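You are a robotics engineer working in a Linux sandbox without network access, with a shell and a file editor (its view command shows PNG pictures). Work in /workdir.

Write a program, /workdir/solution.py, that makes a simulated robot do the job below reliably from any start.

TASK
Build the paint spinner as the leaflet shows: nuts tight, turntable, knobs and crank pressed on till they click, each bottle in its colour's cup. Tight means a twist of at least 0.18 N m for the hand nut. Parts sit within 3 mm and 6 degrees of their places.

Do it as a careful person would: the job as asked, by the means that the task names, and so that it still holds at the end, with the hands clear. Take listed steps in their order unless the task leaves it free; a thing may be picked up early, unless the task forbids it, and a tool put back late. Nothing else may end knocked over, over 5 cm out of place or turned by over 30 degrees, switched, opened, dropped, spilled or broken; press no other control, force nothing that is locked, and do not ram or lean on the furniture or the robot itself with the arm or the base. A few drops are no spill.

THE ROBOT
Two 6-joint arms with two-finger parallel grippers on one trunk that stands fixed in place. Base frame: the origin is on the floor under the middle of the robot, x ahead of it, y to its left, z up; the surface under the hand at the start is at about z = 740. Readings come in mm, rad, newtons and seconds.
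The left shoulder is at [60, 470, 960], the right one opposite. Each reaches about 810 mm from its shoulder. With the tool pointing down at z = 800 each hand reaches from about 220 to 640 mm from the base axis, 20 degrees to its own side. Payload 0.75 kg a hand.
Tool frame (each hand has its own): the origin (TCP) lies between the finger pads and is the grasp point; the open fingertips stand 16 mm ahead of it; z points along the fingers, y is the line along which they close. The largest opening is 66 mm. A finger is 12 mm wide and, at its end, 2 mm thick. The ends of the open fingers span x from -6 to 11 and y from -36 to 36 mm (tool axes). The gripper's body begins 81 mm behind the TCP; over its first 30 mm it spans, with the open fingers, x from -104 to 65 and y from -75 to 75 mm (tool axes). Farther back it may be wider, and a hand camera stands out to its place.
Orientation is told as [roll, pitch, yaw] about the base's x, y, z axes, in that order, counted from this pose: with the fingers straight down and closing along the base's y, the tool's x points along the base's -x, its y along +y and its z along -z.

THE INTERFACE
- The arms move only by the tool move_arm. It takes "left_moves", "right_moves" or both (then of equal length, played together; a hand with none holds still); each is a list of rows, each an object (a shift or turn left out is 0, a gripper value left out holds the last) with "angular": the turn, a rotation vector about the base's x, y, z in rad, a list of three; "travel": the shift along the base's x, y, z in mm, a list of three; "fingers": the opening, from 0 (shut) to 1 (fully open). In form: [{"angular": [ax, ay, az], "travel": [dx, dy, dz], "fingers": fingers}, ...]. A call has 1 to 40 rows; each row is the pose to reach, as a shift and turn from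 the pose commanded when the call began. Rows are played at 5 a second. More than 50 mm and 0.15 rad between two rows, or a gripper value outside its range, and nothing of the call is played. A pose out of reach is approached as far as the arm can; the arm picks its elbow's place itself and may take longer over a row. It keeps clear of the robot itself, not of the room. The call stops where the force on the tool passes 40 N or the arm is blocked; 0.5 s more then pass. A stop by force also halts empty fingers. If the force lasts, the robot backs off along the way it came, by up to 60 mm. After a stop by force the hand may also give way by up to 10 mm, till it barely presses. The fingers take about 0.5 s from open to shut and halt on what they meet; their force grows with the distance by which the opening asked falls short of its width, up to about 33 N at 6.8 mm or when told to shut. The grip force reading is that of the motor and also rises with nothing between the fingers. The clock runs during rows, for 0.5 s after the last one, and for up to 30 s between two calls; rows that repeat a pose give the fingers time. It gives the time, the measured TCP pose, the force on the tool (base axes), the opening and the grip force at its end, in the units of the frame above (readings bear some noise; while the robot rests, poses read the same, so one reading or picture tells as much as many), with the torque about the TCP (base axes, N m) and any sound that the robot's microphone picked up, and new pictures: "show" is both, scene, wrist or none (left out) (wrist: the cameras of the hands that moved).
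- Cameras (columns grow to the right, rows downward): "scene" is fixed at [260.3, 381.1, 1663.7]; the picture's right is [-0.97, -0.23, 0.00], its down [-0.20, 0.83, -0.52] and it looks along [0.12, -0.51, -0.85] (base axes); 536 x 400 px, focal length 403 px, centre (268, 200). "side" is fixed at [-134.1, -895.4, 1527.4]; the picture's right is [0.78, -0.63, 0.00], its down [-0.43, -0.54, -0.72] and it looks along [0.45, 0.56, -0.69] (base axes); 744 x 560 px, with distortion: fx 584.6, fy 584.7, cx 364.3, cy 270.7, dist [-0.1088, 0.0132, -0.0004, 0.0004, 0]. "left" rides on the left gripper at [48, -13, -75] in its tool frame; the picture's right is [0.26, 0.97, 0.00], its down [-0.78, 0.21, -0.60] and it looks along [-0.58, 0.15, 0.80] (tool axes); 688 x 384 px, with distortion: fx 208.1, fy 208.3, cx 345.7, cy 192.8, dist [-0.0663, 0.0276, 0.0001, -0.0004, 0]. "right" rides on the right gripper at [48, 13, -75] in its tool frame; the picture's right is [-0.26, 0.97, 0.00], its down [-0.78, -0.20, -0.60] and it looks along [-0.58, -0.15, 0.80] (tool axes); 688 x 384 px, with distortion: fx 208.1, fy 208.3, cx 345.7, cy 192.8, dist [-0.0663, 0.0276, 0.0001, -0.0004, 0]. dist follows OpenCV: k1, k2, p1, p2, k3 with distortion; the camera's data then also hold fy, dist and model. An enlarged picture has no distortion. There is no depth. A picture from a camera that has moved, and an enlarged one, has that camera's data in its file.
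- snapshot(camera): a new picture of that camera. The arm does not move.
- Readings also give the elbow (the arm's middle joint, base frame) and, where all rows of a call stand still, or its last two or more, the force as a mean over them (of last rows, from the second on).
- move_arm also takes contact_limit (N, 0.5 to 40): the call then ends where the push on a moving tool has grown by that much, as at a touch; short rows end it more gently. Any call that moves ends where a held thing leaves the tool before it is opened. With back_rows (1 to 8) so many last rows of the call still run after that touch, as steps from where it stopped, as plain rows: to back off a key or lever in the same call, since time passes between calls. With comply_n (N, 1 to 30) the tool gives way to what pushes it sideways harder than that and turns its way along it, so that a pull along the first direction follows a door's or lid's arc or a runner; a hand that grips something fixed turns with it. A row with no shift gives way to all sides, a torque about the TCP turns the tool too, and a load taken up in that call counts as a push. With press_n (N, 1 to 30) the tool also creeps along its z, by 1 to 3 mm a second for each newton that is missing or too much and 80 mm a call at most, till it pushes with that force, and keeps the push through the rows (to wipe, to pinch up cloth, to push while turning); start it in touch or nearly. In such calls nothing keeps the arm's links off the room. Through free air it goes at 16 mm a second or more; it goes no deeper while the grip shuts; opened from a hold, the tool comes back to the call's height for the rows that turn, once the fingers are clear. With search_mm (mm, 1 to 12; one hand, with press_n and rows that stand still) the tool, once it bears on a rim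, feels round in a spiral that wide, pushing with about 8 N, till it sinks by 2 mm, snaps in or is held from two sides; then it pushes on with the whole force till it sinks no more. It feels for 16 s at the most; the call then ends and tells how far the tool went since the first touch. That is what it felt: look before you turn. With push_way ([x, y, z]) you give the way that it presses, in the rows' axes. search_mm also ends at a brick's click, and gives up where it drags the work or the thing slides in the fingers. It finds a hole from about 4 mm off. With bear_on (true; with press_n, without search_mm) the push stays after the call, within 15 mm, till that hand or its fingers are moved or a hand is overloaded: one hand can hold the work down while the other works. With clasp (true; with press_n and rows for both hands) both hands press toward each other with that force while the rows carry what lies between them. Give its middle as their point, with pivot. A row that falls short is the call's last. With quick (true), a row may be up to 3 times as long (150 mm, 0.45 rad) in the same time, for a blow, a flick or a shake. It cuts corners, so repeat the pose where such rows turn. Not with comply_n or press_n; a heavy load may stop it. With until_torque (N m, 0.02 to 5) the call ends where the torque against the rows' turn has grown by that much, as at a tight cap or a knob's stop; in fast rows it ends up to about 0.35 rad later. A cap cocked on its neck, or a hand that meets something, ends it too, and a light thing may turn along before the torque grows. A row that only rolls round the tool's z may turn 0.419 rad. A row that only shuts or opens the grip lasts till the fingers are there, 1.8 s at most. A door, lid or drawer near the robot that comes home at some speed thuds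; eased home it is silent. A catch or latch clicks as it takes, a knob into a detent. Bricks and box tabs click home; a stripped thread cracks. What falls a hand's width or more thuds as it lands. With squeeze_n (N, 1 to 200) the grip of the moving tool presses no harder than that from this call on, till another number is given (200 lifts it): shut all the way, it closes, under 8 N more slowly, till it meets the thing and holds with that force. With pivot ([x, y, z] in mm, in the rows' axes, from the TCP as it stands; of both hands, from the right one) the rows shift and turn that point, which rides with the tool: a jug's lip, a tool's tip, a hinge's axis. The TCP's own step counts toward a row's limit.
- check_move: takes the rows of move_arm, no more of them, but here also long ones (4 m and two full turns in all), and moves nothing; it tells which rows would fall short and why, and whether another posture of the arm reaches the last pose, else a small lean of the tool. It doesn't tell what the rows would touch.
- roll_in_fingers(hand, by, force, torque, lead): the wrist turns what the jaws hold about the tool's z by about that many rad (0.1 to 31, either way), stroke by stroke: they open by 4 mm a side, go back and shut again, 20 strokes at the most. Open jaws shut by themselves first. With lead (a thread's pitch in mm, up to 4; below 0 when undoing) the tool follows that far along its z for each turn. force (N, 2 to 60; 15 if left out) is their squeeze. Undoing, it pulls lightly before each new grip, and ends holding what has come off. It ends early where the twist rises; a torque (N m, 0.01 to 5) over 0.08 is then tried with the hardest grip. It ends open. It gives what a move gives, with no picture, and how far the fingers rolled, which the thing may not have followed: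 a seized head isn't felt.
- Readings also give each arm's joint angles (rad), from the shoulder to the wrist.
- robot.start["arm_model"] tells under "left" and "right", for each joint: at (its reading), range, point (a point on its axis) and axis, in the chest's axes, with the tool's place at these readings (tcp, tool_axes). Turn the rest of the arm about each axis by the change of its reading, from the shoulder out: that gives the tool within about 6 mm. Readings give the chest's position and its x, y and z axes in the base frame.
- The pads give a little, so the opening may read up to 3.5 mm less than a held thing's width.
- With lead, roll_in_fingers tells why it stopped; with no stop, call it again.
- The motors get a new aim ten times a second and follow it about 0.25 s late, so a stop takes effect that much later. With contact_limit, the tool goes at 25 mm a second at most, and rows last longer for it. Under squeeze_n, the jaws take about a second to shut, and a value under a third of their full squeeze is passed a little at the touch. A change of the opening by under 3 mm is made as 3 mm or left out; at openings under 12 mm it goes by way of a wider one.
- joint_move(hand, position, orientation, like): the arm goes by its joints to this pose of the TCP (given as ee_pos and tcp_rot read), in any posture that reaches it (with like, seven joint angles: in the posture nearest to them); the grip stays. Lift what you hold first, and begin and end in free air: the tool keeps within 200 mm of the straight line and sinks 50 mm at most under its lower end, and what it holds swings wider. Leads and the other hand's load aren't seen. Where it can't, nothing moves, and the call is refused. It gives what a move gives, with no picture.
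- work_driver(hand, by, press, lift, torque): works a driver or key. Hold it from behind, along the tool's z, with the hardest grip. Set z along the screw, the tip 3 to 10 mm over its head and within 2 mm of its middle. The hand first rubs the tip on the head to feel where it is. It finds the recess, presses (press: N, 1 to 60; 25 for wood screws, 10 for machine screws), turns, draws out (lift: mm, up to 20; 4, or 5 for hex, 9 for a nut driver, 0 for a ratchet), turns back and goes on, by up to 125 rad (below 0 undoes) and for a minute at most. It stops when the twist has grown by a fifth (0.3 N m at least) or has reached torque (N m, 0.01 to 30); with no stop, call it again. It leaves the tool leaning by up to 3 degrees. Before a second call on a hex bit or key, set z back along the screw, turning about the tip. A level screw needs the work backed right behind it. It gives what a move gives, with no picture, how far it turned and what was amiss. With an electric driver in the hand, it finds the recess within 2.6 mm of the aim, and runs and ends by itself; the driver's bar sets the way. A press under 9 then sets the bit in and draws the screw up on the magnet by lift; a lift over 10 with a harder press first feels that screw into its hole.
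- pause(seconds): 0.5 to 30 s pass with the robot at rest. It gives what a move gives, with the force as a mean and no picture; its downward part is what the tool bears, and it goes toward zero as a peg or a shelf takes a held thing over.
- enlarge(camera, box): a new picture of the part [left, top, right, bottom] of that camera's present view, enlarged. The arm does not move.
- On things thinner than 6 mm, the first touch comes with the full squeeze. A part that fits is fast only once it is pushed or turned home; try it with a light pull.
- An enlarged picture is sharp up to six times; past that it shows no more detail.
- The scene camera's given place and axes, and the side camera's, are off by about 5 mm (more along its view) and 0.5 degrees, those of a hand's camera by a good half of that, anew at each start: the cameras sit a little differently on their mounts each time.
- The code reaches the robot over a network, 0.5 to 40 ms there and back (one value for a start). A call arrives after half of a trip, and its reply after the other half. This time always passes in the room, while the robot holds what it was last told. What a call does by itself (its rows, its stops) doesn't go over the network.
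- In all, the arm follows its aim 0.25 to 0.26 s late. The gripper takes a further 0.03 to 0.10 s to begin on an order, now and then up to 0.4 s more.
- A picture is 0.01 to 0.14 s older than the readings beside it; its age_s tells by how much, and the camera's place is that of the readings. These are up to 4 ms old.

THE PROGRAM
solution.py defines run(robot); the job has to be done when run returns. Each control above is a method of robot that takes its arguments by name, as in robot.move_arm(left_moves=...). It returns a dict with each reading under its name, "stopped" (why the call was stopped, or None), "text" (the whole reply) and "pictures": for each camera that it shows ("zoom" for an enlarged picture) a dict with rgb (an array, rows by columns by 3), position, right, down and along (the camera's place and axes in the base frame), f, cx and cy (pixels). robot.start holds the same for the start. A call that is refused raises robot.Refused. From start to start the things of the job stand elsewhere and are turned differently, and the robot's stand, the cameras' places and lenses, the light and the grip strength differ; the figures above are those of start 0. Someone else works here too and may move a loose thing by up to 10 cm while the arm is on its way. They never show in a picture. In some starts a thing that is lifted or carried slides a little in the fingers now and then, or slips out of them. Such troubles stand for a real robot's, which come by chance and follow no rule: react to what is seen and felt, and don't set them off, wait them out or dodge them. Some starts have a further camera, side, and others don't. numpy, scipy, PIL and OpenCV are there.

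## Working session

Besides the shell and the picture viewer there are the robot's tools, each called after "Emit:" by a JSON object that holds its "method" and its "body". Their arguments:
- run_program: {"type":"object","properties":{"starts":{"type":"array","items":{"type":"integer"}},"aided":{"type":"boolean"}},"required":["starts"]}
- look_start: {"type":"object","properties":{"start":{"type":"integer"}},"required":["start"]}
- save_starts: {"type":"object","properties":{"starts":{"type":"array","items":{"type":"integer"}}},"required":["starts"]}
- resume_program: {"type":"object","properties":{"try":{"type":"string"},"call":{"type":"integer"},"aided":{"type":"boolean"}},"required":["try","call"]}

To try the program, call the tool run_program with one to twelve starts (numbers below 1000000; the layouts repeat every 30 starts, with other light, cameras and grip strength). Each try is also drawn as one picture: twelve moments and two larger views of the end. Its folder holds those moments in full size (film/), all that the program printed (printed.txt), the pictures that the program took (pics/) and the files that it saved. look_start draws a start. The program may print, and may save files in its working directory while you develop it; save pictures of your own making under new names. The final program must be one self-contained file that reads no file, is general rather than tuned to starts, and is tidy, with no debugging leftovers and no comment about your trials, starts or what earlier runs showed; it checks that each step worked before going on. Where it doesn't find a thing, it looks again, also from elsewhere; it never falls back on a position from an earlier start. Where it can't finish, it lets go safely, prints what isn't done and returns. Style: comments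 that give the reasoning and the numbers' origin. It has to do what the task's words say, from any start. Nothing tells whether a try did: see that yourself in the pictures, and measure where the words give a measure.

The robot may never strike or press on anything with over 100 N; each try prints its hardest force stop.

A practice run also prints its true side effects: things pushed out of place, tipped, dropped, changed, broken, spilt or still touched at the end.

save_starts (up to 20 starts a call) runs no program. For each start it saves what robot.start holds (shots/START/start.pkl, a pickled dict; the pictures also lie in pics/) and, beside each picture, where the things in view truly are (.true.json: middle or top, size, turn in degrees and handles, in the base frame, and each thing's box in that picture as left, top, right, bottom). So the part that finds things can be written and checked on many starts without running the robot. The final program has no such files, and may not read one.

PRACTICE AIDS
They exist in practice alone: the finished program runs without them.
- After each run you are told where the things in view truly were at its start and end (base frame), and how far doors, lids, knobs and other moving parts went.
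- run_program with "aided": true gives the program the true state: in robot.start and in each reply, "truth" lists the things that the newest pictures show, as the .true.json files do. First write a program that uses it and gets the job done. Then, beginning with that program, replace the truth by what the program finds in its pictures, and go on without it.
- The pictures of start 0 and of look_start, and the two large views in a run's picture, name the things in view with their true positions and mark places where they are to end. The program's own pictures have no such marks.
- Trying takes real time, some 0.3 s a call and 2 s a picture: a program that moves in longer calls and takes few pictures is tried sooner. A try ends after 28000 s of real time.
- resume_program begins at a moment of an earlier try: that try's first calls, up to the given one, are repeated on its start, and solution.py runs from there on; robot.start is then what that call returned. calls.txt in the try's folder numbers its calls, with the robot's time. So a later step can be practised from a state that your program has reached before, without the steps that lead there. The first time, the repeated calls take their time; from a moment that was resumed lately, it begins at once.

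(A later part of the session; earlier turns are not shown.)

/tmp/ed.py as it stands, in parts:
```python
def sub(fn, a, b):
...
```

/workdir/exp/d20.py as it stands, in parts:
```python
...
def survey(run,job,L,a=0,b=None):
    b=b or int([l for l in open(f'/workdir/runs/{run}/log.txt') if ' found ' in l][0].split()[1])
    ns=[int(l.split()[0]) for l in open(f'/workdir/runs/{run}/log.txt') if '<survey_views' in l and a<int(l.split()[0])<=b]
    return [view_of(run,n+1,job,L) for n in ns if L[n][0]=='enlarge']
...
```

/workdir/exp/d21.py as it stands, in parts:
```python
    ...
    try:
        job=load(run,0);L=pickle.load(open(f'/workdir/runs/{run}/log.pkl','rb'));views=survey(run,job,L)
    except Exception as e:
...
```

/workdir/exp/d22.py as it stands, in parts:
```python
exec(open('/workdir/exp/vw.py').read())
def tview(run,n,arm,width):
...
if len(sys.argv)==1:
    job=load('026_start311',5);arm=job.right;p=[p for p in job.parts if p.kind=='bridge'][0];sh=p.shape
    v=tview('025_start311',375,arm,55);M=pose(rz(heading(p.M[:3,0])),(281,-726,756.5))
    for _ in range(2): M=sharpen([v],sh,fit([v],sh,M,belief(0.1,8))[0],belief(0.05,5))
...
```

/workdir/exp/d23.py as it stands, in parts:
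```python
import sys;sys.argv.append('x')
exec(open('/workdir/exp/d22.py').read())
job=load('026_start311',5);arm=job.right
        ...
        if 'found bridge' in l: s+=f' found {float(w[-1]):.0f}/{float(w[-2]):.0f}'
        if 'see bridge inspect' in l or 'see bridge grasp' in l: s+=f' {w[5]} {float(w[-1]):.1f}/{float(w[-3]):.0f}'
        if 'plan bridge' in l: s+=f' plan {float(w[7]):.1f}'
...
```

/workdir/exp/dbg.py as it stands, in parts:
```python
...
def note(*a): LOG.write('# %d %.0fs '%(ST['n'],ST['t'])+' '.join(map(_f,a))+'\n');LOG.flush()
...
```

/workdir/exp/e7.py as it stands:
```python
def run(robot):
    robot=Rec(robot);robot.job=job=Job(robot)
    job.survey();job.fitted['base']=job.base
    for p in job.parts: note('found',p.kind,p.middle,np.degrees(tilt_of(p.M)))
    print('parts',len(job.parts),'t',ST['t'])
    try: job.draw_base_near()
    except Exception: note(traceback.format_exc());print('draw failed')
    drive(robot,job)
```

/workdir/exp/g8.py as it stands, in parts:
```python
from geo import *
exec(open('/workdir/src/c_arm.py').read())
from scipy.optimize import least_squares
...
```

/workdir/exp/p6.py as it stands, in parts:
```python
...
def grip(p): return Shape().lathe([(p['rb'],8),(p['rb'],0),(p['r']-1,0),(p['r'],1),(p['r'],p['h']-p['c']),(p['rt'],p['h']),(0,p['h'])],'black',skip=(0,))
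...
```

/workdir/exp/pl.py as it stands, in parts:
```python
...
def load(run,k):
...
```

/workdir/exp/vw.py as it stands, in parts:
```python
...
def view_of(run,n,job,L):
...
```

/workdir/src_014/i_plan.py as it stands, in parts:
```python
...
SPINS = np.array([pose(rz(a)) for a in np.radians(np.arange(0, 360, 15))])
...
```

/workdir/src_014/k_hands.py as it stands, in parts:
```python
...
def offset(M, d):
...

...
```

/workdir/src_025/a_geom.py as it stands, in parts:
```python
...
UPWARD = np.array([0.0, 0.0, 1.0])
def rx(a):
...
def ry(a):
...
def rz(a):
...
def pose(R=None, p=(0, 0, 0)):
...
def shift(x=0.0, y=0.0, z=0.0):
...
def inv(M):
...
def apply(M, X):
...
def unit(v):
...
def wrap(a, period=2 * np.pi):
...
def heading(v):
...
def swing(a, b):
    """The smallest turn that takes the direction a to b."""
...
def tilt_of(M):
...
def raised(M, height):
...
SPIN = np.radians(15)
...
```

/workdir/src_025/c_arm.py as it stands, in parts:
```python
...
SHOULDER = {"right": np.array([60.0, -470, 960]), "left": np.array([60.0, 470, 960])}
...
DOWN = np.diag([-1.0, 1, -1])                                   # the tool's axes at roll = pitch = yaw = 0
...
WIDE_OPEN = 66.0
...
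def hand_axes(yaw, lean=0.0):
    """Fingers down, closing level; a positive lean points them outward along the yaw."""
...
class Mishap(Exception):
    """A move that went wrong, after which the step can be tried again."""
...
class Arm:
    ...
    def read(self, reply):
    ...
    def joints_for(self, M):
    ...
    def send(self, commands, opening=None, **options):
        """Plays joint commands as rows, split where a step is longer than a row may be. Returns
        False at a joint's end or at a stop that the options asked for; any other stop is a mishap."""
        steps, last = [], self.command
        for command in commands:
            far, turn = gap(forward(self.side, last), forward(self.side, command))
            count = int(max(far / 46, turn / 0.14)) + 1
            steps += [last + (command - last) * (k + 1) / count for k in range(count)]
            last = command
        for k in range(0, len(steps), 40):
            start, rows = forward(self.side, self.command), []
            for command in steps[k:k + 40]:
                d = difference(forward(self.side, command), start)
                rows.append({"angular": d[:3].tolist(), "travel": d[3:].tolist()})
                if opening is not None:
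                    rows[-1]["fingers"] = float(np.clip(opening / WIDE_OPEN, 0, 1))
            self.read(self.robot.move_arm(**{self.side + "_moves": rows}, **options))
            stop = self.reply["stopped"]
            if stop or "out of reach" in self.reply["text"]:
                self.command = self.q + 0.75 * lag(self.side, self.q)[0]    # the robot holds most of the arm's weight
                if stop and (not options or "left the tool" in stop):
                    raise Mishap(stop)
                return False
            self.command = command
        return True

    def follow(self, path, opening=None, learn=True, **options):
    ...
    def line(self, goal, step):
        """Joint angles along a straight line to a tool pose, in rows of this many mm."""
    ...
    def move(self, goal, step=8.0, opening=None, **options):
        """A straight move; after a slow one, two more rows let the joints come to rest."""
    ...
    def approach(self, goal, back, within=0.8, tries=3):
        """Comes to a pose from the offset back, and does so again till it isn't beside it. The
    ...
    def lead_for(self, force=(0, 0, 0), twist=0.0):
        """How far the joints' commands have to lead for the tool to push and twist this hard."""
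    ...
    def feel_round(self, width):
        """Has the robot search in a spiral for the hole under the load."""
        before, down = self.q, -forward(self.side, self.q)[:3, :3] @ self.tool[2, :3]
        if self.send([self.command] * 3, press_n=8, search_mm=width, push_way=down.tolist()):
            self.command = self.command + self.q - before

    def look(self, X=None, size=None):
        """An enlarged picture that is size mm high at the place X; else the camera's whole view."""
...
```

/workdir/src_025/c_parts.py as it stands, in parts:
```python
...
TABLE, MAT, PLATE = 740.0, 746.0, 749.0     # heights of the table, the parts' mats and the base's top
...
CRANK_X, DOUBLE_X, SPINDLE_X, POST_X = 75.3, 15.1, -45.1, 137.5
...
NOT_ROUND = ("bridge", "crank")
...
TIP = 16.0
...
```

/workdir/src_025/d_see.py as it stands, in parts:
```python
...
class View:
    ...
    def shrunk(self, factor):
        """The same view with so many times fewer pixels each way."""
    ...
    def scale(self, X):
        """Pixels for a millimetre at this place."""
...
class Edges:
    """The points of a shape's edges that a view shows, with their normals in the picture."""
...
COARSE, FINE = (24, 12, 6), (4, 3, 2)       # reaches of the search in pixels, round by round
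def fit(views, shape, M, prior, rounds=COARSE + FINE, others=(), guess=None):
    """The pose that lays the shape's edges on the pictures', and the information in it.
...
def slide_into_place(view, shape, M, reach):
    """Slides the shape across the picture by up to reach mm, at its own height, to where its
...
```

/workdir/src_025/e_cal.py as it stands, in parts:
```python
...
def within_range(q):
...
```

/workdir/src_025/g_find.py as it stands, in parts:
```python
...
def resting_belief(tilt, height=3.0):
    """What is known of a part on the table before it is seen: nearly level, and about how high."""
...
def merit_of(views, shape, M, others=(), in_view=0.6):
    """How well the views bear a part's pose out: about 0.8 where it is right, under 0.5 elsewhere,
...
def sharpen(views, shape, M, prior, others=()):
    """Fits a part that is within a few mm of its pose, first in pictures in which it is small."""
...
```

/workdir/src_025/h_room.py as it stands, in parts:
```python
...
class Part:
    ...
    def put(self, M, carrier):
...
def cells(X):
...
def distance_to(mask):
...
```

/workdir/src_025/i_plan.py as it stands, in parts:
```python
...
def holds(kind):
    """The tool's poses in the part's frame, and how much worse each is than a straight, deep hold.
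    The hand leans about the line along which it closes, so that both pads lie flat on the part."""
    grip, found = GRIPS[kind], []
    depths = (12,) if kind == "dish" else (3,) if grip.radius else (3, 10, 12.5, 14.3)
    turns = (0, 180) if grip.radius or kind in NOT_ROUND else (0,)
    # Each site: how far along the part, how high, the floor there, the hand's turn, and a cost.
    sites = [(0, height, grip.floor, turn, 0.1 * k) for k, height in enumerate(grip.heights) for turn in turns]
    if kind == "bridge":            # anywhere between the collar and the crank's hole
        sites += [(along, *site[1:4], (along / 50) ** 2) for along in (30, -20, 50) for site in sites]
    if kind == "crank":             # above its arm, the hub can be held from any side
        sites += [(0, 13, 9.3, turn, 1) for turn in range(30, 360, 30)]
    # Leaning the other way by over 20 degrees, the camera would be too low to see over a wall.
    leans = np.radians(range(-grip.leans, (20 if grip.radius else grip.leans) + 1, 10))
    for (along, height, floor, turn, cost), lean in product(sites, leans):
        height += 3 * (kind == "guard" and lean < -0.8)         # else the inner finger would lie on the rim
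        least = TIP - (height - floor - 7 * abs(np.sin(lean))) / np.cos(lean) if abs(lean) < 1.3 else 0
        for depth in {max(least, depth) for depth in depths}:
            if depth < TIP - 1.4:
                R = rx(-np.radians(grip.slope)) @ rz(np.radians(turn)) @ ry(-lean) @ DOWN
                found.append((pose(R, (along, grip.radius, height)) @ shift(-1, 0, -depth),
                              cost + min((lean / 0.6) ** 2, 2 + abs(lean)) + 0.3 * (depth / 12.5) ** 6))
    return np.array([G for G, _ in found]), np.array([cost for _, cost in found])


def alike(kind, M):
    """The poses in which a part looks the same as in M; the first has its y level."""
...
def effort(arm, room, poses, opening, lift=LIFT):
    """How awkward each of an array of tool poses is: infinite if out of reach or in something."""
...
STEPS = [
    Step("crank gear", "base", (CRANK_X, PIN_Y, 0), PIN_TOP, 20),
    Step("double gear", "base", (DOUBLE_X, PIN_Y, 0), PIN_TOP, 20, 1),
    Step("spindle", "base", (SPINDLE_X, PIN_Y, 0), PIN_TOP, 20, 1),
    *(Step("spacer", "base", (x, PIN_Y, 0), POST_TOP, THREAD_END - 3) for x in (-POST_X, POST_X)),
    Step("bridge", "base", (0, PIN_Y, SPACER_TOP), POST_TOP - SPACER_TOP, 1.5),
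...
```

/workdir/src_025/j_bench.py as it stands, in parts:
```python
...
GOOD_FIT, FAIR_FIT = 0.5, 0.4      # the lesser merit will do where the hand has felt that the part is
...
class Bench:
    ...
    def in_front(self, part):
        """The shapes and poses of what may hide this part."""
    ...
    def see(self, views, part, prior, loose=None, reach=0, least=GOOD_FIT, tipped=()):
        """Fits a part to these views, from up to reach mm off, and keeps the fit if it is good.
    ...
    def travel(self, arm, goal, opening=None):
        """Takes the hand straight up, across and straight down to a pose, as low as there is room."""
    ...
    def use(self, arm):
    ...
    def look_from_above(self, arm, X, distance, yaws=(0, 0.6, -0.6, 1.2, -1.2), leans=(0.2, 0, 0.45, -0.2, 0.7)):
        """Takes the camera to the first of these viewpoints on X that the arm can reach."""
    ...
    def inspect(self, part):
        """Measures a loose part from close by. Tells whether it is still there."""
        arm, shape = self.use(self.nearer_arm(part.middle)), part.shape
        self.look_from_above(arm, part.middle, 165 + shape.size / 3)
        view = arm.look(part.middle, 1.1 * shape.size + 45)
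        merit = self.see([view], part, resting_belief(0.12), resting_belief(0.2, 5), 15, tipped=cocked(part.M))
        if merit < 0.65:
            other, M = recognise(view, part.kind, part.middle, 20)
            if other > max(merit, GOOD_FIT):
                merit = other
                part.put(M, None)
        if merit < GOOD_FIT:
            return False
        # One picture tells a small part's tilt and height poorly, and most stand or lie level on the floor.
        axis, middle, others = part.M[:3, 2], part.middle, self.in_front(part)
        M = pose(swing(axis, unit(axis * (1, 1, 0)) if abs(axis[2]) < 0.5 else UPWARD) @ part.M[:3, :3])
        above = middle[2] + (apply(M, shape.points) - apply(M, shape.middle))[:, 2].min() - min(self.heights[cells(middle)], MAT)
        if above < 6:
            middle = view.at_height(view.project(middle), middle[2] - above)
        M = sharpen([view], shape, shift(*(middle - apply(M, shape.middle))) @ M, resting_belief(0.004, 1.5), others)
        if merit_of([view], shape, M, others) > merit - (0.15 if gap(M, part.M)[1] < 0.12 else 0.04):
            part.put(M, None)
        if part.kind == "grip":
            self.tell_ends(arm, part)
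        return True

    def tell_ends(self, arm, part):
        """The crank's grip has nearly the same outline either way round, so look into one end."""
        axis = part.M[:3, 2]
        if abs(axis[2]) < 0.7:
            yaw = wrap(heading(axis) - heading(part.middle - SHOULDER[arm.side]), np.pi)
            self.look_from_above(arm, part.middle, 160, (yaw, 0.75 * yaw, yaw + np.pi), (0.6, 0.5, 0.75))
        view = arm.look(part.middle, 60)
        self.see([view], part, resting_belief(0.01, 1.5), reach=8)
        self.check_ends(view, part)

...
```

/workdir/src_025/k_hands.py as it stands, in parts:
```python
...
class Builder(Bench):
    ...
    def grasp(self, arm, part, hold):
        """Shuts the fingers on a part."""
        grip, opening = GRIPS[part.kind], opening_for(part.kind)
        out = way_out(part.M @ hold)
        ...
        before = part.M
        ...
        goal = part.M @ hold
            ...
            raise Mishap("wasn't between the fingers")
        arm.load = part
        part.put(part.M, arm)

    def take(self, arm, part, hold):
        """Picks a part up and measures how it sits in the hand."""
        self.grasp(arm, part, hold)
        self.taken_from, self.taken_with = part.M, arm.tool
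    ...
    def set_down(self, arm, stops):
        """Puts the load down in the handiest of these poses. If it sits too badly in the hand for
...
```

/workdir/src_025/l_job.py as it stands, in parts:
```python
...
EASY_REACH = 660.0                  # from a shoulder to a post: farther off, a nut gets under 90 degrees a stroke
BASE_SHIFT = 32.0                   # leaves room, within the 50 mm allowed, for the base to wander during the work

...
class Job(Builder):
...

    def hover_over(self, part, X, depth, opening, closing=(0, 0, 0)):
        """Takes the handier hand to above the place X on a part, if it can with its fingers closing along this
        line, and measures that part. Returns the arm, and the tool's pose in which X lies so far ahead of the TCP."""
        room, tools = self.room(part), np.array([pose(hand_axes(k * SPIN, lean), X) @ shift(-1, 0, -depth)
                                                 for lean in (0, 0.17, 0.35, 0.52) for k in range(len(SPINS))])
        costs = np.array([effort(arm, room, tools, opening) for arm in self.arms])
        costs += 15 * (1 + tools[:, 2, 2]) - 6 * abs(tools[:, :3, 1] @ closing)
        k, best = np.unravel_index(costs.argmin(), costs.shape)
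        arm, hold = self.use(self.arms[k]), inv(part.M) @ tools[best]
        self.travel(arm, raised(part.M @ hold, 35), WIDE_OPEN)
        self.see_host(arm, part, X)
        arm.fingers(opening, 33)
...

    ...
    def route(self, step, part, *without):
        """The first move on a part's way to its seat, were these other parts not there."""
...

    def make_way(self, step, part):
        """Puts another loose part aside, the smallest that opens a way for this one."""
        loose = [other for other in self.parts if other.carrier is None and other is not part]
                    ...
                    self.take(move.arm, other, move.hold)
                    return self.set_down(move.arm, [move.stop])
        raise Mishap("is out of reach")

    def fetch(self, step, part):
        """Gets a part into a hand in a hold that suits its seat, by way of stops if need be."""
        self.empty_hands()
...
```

```bash
cd /workdir
sed -n '/^def fit/,/^def agreement/p' src/d_see.py; cat > exp/d24.py <<'E'
import sys;sys.argv.append('x')
exec(open('/workdir/exp/d22.py').read())
def trial(tag,v,p,others):
    sh=p.shape;out=tag
    for roll,dz in ((0,0),(0.2,-10),(-0.2,-10)):
        G=raised(p.M,dz)@pose(rx(roll))
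        small=v.shrunk(int(round(v.scale(p.middle)/0.6)));G=slide_into_place(small,sh,G,15)[1]
        out+=' |'
        for h in (3,15):
            M=sharpen([v],sh,G,resting_belief(0.12,h),others)
            if h>3: M=sharpen([v],sh,M,resting_belief(0.12,h),others)
            out+=f' {np.degrees(tilt_of(M)):.0f}/{M[2,3]:.0f}/{merit_of([v],sh,M,others,0.2):.2f}'
        L=pose(swing(M[:3,2],UPWARD)@M[:3,:3],M[:3,3]);L=sharpen([v],sh,L,resting_belief(0.004,5),others);out+=f' L{merit_of([v],sh,L,others,0.2):.2f}'
    print(out,flush=True)
job=load('026_start311',5);p=[p for p in job.parts if p.kind=='bridge'][0]
trial('025_311',tview('025_start311',372,job.right,66),p,job.in_front(p))
for run in '026_start311 018_start55 024_start105 024_start98 019_start71 018_start81 019_start67 020_start111 020_start97'.split():
    job=load(run,5);L=pickle.load(open(f'/workdir/runs/{run}/log.pkl','rb'));p=[p for p in job.parts if p.kind=='bridge'][0]
    n=[int(l.split()[1]) for l in open(f'/workdir/runs/{run}/log.txt') if 'see bridge inspect' in l][0]
    trial(run.replace('start',''),view_of(run,n,job,L),p,job.in_front(p))
E
./build.sh exp/dbg.py exp/e7.py; python3 exp/d24.py
```

```text
def fit(views, shape, M, prior, rounds=COARSE + FINE, others=(), guess=None):
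    """The pose that lays the shape's edges on the pictures', and the information in it.
    Long reaches go by colour, which has few false edges; short ones by the sharper gradient."""
    guess, information = M if guess is None else guess, np.zeros((6, 6))
    for reach in rounds:
        rows = []
        for view in views:
            edges = Edges(view, shape, M, others)
            if len(edges.X) >= 8:
                found, weight = (edges.by_colour if reach > 4 else edges.by_gradient)(view, reach)
                # The shapes are good to 0.15 mm, and neighbouring points err alike: count 40 at most.
                noise = np.hypot(0.22 * reach, 0.15 * view.scale(M[:3, 3]))
                rows.append(np.c_[edges.slopes(view, M[:3, 3]), found,
                                  weight / max(weight.sum() / 40, 1) / noise ** 2])
        if not rows:
            break
        rows = np.concatenate(rows)
        J, found, weight = rows[:, :6], rows[:, 6], rows[:, 7]
        d, pull = np.zeros(6), prior @ difference(M, guess)
        for width in reach * np.array([1, 0.6, 0.4, 0.4]):
            w = weight / (1 + ((found - J @ d) / width) ** 2) ** 2
            information = J.T @ (J * w[:, None])
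            d = np.linalg.solve(information + prior, J.T @ (w * found) - pull)
        M = moved(M, d)
    return M, information


def agreement(view, shape, M, others=()):
2625 solution.py
025_311 | 11/750/0.92 11/751/0.92 L0.84 | 12/735/0.65 11/751/0.92 L0.84 | 21/737/0.65 11/751/0.92 L0.85
026_311 | 6/753/0.96 3/756/0.98 L0.95 | 15/735/0.62 11/751/0.90 L0.95 | 8/743/0.76 4/755/0.98 L0.95
018_55 | 4/752/0.98 3/753/0.99 L0.98 | 6/740/0.79 11/750/0.89 L0.88 | 6/750/0.96 3/753/0.99 L0.98
024_105 | 4/757/0.97 4/757/0.97 L0.93 | 4/756/0.97 4/757/0.97 L0.93 | 6/756/0.96 4/757/0.97 L0.92
024_98 | 4/756/0.98 3/757/0.98 L0.99 | 4/755/0.98 3/757/0.98 L0.98 | 5/754/0.98 3/757/0.98 L0.98
019_71 | 4/756/0.98 3/756/0.98 L0.96 | 3/755/0.98 3/756/0.98 L0.97 | 6/755/0.95 4/756/0.98 L0.97
018_81 | 21/748/0.95 21/747/0.94 L0.68 | 19/744/0.94 2/746/0.66 L0.67 | 20/745/0.94 21/747/0.94 L0.67
019_67 | 19/755/0.93 19/755/0.93 L0.84 | 3/743/0.87 2/741/0.87 L0.85 | 17/752/0.91 19/755/0.93 L0.83
020_111 | 21/748/0.94 21/747/0.94 L0.69 | 8/735/0.83 3/729/0.89 L0.88 | 20/745/0.93 21/747/0.94 L0.69
020_97 | 19/756/0.92 19/755/0.92 L0.85 | 3/744/0.88 2/743/0.88 L0.87 | 17/753/0.91 18/755/0.92 L0.82
```

```bash
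cd /workdir && rm -f v/a.jpg; cat > exp/d25.py <<'E'
import sys;sys.argv.append('x')
exec(open('/workdir/exp/d22.py').read())
job=load('026_start311',5);p=[p for p in job.parts if p.kind=='bridge'][0];sh=p.shape;others=job.in_front(p)
v=tview('025_start311',372,job.right,66)
small=v.shrunk(int(round(v.scale(p.middle)/0.6)));G=slide_into_place(small,sh,p.M,15)[1];A=sharpen([v],sh,G,resting_belief(0.12),others)
ims=[];H=[A]
for dz in (0,3,6,9):
    L=pose(swing(A[:3,2],UPWARD)@A[:3,:3],A[:3,3]);L=slide_into_place(small,sh,raised(L,dz),8)[1];L=sharpen([v],sh,L,resting_belief(0.004,5),others);print(L[:3,3],merit_of([v],sh,L,others,0.2));H.append(L)
for M in (A,H[3]):
    im=(np.clip(v.rgb*v.arm.balance,0,1)**0.8*255).astype(np.uint8);E=Edges(v,sh,M,others,spacing=7)
    for u in E.uv: cv2.circle(im,tuple(np.round(u*16).astype(int)),14,(255,0,255),-1,cv2.LINE_AA,4)
    x0,y0=np.maximum(E.uv.min(0).astype(int)-15,0);x1,y1=E.uv.max(0).astype(int)+15
    ims.append(cv2.resize(im[y0:y1,x0:x1,::-1],(int(620*(x1-x0)/(y1-y0)),620),interpolation=cv2.INTER_CUBIC))
cv2.imwrite('/workdir/v/a.jpg',np.hstack(ims));print(v.size,v.scale(p.middle))
E
python3 exp/d25.py
```

```text
[ 278.66 -725.26  756.49] 0.9653983280947998
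[ 278.66 -725.25  756.52] 0.9686460512215411
[ 278.64 -725.22  756.63] 0.9653994170399044
[ 278.61 -725.18  756.75] 0.9682371388733919
[688 382] 0.988585109322561
```

View /workdir/v/a.jpg

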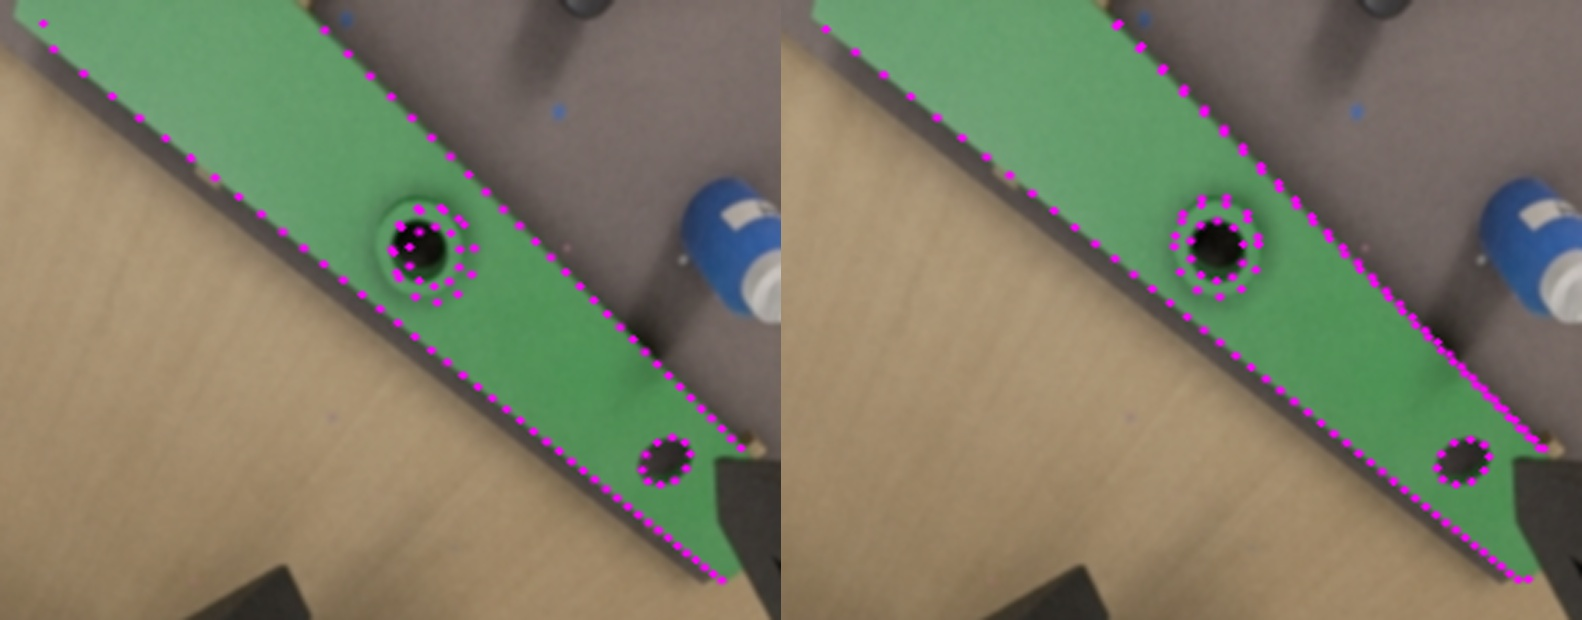

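```bash
cd /workdir && python3 - <<'E'
exec(open('/workdir/exp/ed.py').read())
# search that times out
sub('c_arm.py','''        """Has the robot search in a spiral for the hole under the load."""''','''        """Has the robot search in a spiral for the hole under the load. A search that runs out of
        time leaves the command somewhere on that spiral; a stop at a touch brings it back to the tool."""''')
sub('c_arm.py','''            self.command = self.command + self.q - before
''','''            self.command = self.command + self.q - before
            self.send([self.command + self.lead_for((0, 0, -7))] * 2, contact_limit=1)
''')
# bridge seen across
sub('j_bench.py','''        self.look_from_above(arm, part.middle, 165 + shape.size / 3)
        view = arm.look(part.middle, 1.1 * shape.size + 45)
''','''        self.look_from_above(arm, part.middle, 165 + shape.size / 3)
        view = arm.look(part.middle, 1.1 * shape.size + 45)
''')
sub('j_bench.py','''            return False
        # One picture''','''            return False
        if part.kind == "bridge":
            return self.tell_roll(arm, part)
        # One picture''')
sub('j_bench.py','''    def tell_ends(self, arm, part):''','''    def look_along(self, arm, part, line, distance, leans):
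        """Looks down on a part with the camera leaning along this line, either way."""
        yaw = wrap(heading(line) - heading(part.middle - SHOULDER[arm.side]), np.pi)
        self.look_from_above(arm, part.middle, distance, (yaw, 0.75 * yaw, yaw + np.pi), leans)

    def tell_roll(self, arm, part):
        """Only a slanting view across the bridge, with both ends in it, tells how it is rolled."""
        self.look_along(arm, part, part.M[:3, 1], 260, (0.35, 0.25, 0.5))
        view, shape, others = arm.look(part.middle, 230), part.shape, self.in_front(part)
        arm.look(apply(part.M, (SPINDLE_X, 0, 6)), 60)
        part.put(fit([view], shape, part.M, resting_belief(0.2, 10), COARSE, others)[0], None)
        return self.see([view], part, resting_belief(0.1, 5)) > GOOD_FIT

    def tell_ends(self, arm, part):''')
sub('j_bench.py','''        axis = part.M[:3, 2]
        if abs(axis[2]) < 0.7:
            yaw = wrap(heading(axis) - heading(part.middle - SHOULDER[arm.side]), np.pi)
            self.look_from_above(arm, part.middle, 160, (yaw, 0.75 * yaw, yaw + np.pi), (0.6, 0.5, 0.75))
''','''        if abs(part.M[2, 2]) < 0.7:
            self.look_along(arm, part, part.M[:3, 2], 160, (0.6, 0.5, 0.75))
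''')
# shove
sub('l_job.py','''    def hover_over(self, part, X, depth, opening, closing=(0, 0, 0)):
        """Takes the handier hand to above the place X on a part, if it can with its fingers closing along this
        line, and measures that part. Returns the arm, and the tool's pose in which X lies so far ahead of the TCP."""
        room, tools = self.room(part), np.array([pose(hand_axes(k * SPIN, lean), X) @ shift(-1, 0, -depth)
                                                 for lean in (0, 0.17, 0.35, 0.52) for k in range(len(SPINS))])
        costs = np.array([effort(arm, room, tools, opening) for arm in self.arms])
        costs += 15 * (1 + tools[:, 2, 2]) - 6 * abs(tools[:, :3, 1] @ closing)
        k, best = np.unravel_index(costs.argmin(), costs.shape)
        arm, hold = self.use(self.arms[k]), inv(part.M) @ tools[best]
        self.travel(arm, raised(part.M @ hold, 35), WIDE_OPEN)
''','''    def handiest(self, room, X, depth, opening, closing):
        """The arm, the tool's pose and the cost with which the place X lies so far ahead of the TCP,
        if it can be with the fingers closing along this line."""
        tools = np.array([pose(hand_axes(k * SPIN, lean), X) @ shift(-1, 0, -depth)
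                          for lean in (0, 0.17, 0.35, 0.52) for k in range(len(SPINS))])
        costs = np.array([effort(arm, room, tools, opening) for arm in self.arms])
        costs += 15 * (1 + tools[:, 2, 2]) - 6 * abs(tools[:, :3, 1] @ closing)
        k, best = np.unravel_index(costs.argmin(), costs.shape)
        return self.arms[k], tools[best], costs.min()

    def hover_over(self, part, X, depth, opening, closing=(0, 0, 0)):
        """Takes a hand to above its handiest pose on a part, measures that part, and returns the arm and the pose."""
        arm, tool, _ = self.handiest(self.room(part), X, depth, opening, closing)
        hold = inv(part.M) @ tool
        self.travel(self.use(arm), raised(tool, 35), WIDE_OPEN)
''')
sub('l_job.py','''    def make_way(self, step, part):
        """Puts another loose part aside, the smallest that opens a way for this one."""''','''    def shove(self, part):
        """Pushes a lying part along its axis with shut fingertips, to where it has more room beside it."""
        heights, axis, X = self.room(part).heights, unit(part.M[:3, 2] * (1, 1, 0)), part.points
        free = distance_to((heights != min(heights[cells(part.middle)], MAT)) | (distance_to(self.usable) > 80))
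        for way in sorted((axis, -axis), key=lambda way: -free[cells(X + SHOVE * way)].min()):
            behind = part.middle + way * (((X - part.middle) @ way).min() - 14)     # room for the fingers' slope
            arm, tool, cost = self.handiest(self.room(), behind - 3 * UPWARD, TIP, 0, way)
            if cost < np.inf and free[cells(X + SHOVE * way)].min() > free[cells(X)].min():
                note("shove", part.kind, way, tool[:3, 3])
                self.travel(self.use(arm), raised(tool, 35), 0)
                arm.approach(raised(tool, 22), 10 * UPWARD, within=1.0, tries=2)
                for goal in (tool, offset(tool, (SHOVE + 8) * way)):
                    arm.move(goal, 4)
                return arm.move(raised(arm.tool, 35), 8)
        raise Mishap("is out of reach")

    def make_way(self, step, part):
        """Puts another loose part aside, the smallest that opens a way for this one; else shoves this one."""''')
sub('l_job.py','''                    return self.set_down(move.arm, [move.stop])
        raise Mishap("is out of reach")
''','''                    return self.set_down(move.arm, [move.stop])
        if tilt_of(part.M) < 1 or part.kind in NOT_ROUND:
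            raise Mishap("is out of reach")
        self.shove(part)
''')
sub('l_job.py','''BASE_SHIFT = 32.0 ''','''SHOVE = 24.0                        # takes a small part past a peg that stands beside it
BASE_SHIFT = 32.0 ''')
# far guard
sub('i_plan.py','''    return np.array([G for G, _ in found]), np.array([cost for _, cost in found])
''','''    if kind == "guard":             # a hand that slants more than the wall reaches farther; shutting, it tips the guard up
        site = shift(0, grip.radius, grip.heights[0])
        found += [(site @ pose(rx(-more)) @ inv(site) @ G, cost + 10 + 10 * more)
                  for G, cost in found if G[2, 0] > 0.6 for more in (0.2, 0.35, 0.5)]
    return np.array([G for G, _ in found]), np.array([cost for _, cost in found])
''')
sub('k_hands.py','''        arm.load = part
        part.put(part.M, arm)
''','''        arm.load = part
        part.put(part.M, arm)
        if part.kind == "guard":                    # the pads have turned its wall square to them
            site, slant = shift(0, grip.radius, grip.heights[0]), np.arctan(-hold[2, 1] / hold[1, 1])
            part.local = part.local @ site @ pose(rx(np.radians(grip.slope) - slant)) @ inv(site)
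''')
E
./build.sh exp/dbg.py exp/e7.py; cat > exp/d26.py <<'E'
exec(open('/workdir/exp/vw.py').read())
G,c=holds('guard');print(len(G),np.array([(g[2,0],np.degrees(np.arctan(-g[2,1]/g[1,1])),x) for g,x in zip(G,c)])[[0,1,7,8,16,17,18,-1]].ravel())
job=load('026_start311',9);p=[p for p in job.parts if p.kind=='guard'][0];print(p.M[:3,3]);M0=p.M
for d in (-45,-30,-15,0,10):
    p.put(offset(M0,d*unit(np.array([670,452,0.]))),None);m=job.route(STEPS[8],p);print(d,m and (round(m.cost,1),m.arm.side,m.hold[:3,3],m.hold[:3,1],m.stop is not None and m.stop[:3,3]))
E
python3 exp/d26.py
```

```text
2671 solution.py
28 [ 0.76  9.5   2.12  0.63  9.5   1.35 -0.34  9.5   0.34  0.76  9.5   2.12  0.72 20.96 14.12  0.67 29.55 15.62  0.6  38.15 17.12  0.51 38.15 16.35]
[731.9  -21.68 739.55]Traceback (most recent call last):
  File "/workdir/exp/d26.py", line 5, in <module>
    p.put(offset(M0,d*unit(np.array([670,452,0.]))),None);m=job.route(STEPS[8],p);print(d,m and (round(m.cost,1),m.arm.side,m.hold[:3,3],m.hold[:3,1],m.stop is not None and m.stop[:3,3]))
                                                            ~~~~~~~~~^^^^^^^^^^^^
  File "<string>", line 2426, in route
AttributeError: 'Job' object has no attribute 'missed'
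```

```bash
cd /workdir && python3 - <<'E'
exec(open('/workdir/exp/ed.py').read())
sub('k_hands.py','''            site, slant = shift(0, grip.radius, grip.heights[0]), np.arctan(-hold[2, 1] / hold[1, 1])
            part.local = part.local @ site @ pose(rx(np.radians(grip.slope) - slant)) @ inv(site)
''','''            site, across = shift(*hold[:3, 3]), -np.sign(hold[2, 1]) * hold[:3, 1]
            normal = unit(unit(across * (1, 1, 0)) - np.tan(np.radians(grip.slope)) * UPWARD)
            part.local = part.local @ site @ pose(swing(normal, across)) @ inv(site)
''')
E
./build.sh exp/dbg.py exp/e7.py; sed -i 's/;M0=p.M/;M0=p.M;job.missed=job.misfits=[]/' exp/d26.py; python3 exp/d26.py | tail -5; cat res.sh; for r in 026_start311 019_start67 020_start111 024_start105 026_start302; do grep "CHECKPOINT \(5\|8\|13\)$" runs/$r/log.txt | tr '\n' ' '; echo $r; done
```

```text
2672 solution.py
-45 (np.float64(15.6), 'right', array([-13.56, -71.26,  35.55]), array([-0.14, -0.92, -0.36]), False)
-30 (np.float64(18.6), 'right', array([-13.59, -71.49,  35.44]), array([-0.13, -0.86, -0.49]), False)
-15 None
0 None
10 None
#!/bin/bash
# res.sh run checkpoint [last]: builds a solution that resumes there, prints the call number
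cd /workdir; echo "def run(robot): resume(robot,'$1',$2,${3:-99})" > exp/r.py; ./build.sh exp/dbg.py exp/r.py; grep "CHECKPOINT $2$" runs/$1/log.txt
# 371 555s CHECKPOINT 5 # 846 1455s CHECKPOINT 8 # 1077 1901s CHECKPOINT 13 026_start311
# 292 452s CHECKPOINT 5 # 783 1388s CHECKPOINT 8 # 1020 1723s CHECKPOINT 13 019_start67
# 295 444s CHECKPOINT 5 # 875 1441s CHECKPOINT 8 # 1145 1808s CHECKPOINT 13 020_start111
# 275 405s CHECKPOINT 5 # 736 1306s CHECKPOINT 8 # 939 1588s CHECKPOINT 13 024_start105
# 279 415s CHECKPOINT 5 # 859 1437s CHECKPOINT 8 # 1143 1845s CHECKPOINT 13 026_start302
```

```bash
cd /workdir && cat > exp/d27.py <<'E'
exec(open('/workdir/exp/vw.py').read())
job=load('026_start311',9);p=[p for p in job.parts if p.kind=='guard'][0];M0=p.M;room=job.room(p);arm=job.right
for slope in (9.5,20,30,40,50):
    s=f'{slope}: '
    for lean in (-50,-35,-20,0,20,35):
        g=pose(rx(-np.radians(slope))@ry(-np.radians(lean))@DOWN,(0,72.4,37))@shift(-1,0,-8)
        g2=pose(rx(-np.radians(slope))@rz(np.pi)@ry(-np.radians(lean))@DOWN,(0,72.4,37))@shift(-1,0,-8)
        best=[0,0]
        for d in range(-120,40,5):
            T=alike('guard',offset(M0,d*unit(np.array([670,452,0.]))))[None]@np.array([g,g2])[:,None]
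            if within_range(arm.joints_for(T.reshape(-1,4,4))).any(): best[0]=808+d
            if effort(arm,room,T,15.2).min()<np.inf: best[1]=808+d
        s+=f' {lean}:{best[0]}/{best[1]}'
    print(s)
E
python3 exp/d27.py
```

```text
9.5:  -50:768/733 -35:748/748 -20:723/723 0:703/698 20:723/723 35:748/748
20:  -50:778/0 -35:768/768 -20:753/753 0:743/738 20:753/753 35:768/768
30:  -50:788/0 -35:783/783 -20:778/778 0:773/773 20:778/778 35:783/783
40:  -50:793/0 -35:798/798 -20:798/798 0:798/798 20:798/798 35:798/798
50:  -50:798/0 -35:808/0 -20:813/813 0:813/813 20:813/813 35:808/793
```

```bash
cd /workdir && python3 - <<'E'
exec(open('/workdir/exp/ed.py').read())
sub('i_plan.py','''        found += [(site @ pose(rx(-more)) @ inv(site) @ G, cost + 10 + 10 * more)
                  for G, cost in found if G[2, 0] > 0.6 for more in (0.2, 0.35, 0.5)]''','''        found += [(site @ pose(rx(-more)) @ inv(site) @ G @ shift(z=-5 * more), cost + 10 + 20 * more)
                  for G, cost in found if abs(G[2, 0]) < 0.4 for more in (0.25, 0.4, 0.55, 0.7)]''')
E
./build.sh exp/dbg.py exp/e7.py; python3 exp/d26.py | tail -5; ./res.sh 026_start311 8 9
```

```text
2672 solution.py
-45 (np.float64(18.6), 'right', array([-69.55, -27.07,  38.3 ]), array([-0.79, -0.31, -0.54]), False)
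-30 (np.float64(21.4), 'right', array([-48.43, -56.33,  37.68]), array([-0.53, -0.66, -0.54]), False)
-15 (np.float64(23.8), 'right', array([-61.54, -44.05,  38.34]), array([-0.61, -0.45, -0.66]), False)
0 (np.float64(27.6), 'right', array([-62.48, -44.75,  38.21]), array([-0.52, -0.38, -0.76]), False)
10 None
2665 solution.py
# 846 1455s CHECKPOINT 8
```

Emit:
{"method": "resume_program", "body": {"try": "026_start311", "call": 846}}

```text
start 311: the program ran to its end; ended at 1658 s after 124 calls; force stops 0; side effects: none; picture: runs/028_start311/film.png
truly, at the start (base frame, mm): spinner base middle [399.0, -311.0, 771.0], turned 172.0 degrees; crank gear middle [426.0, -584.0, 776.0], turned -104.0 degrees; double gear middle [310.0, -555.0, 762.0], turned -104.0 degrees; spindle gear middle [291.0, -184.0, 756.0], turned -15.0 degrees; spacer middle [461.0, -146.0, 763.0], turned -6.0 degrees; spacer middle [240.0, -478.0, 763.0], turned -150.0 degrees; gear bridge middle [288.0, -723.0, 762.0], turned -14.0 degrees; splash guard middle [651.0, 20.0, 767.0], turned -110.0 degrees; paper dish middle [362.0, 123.0, 753.0], turned 32.0 degrees; squeeze bottle middle [521.0, -708.0, 778.0], turned -150.0 degrees; squeeze bottle middle [429.0, -685.0, 783.0], turned 3.0 degrees; squeeze bottle middle [329.0, -668.0, 783.0], turned -179.0 degrees; hand nut middle [290.0, -44.0, 753.0], turned 66.0 degrees; hand nut middle [201.0, -537.0, 753.0], turned 76.0 degrees; crank middle [193.0, -636.0, 756.0], turned -18.0 degrees; crank grip middle [257.0, -639.0, 760.0], turned 76.0 degrees
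truly, at the end (base frame, mm): spinner base middle [397.0, -314.0, 771.0], turned 170.0 degrees; crank gear middle [322.0, -312.0, 779.0], turned -41.0 degrees; double gear middle [381.0, -322.0, 765.0], turned -98.0 degrees; spindle gear middle [440.0, -331.0, 781.0], turned -102.0 degrees; spacer middle [531.0, -347.0, 766.0], turned 31.0 degrees; spacer middle [261.0, -301.0, 766.0], turned -158.0 degrees; gear bridge middle [395.0, -324.0, 789.0], turned 170.0 degrees; splash guard middle [440.0, -331.0, 811.0], turned 177.0 degrees; paper dish middle [362.0, 123.0, 753.0], turned 32.0 degrees; squeeze bottle middle [521.0, -708.0, 778.0], turned -150.0 degrees; squeeze bottle middle [430.0, -686.0, 783.0], turned 3.0 degrees; squeeze bottle middle [330.0, -669.0, 783.0], turned -180.0 degrees; hand nut middle [531.0, -347.0, 796.0], turned 109.0 degrees; hand nut middle [261.0, -301.0, 796.0], turned 88.0 degrees; crank middle [193.0, -637.0, 756.0], turned -18.0 degrees; crank grip middle [258.0, -640.0, 760.0], turned 76.0 degrees
```

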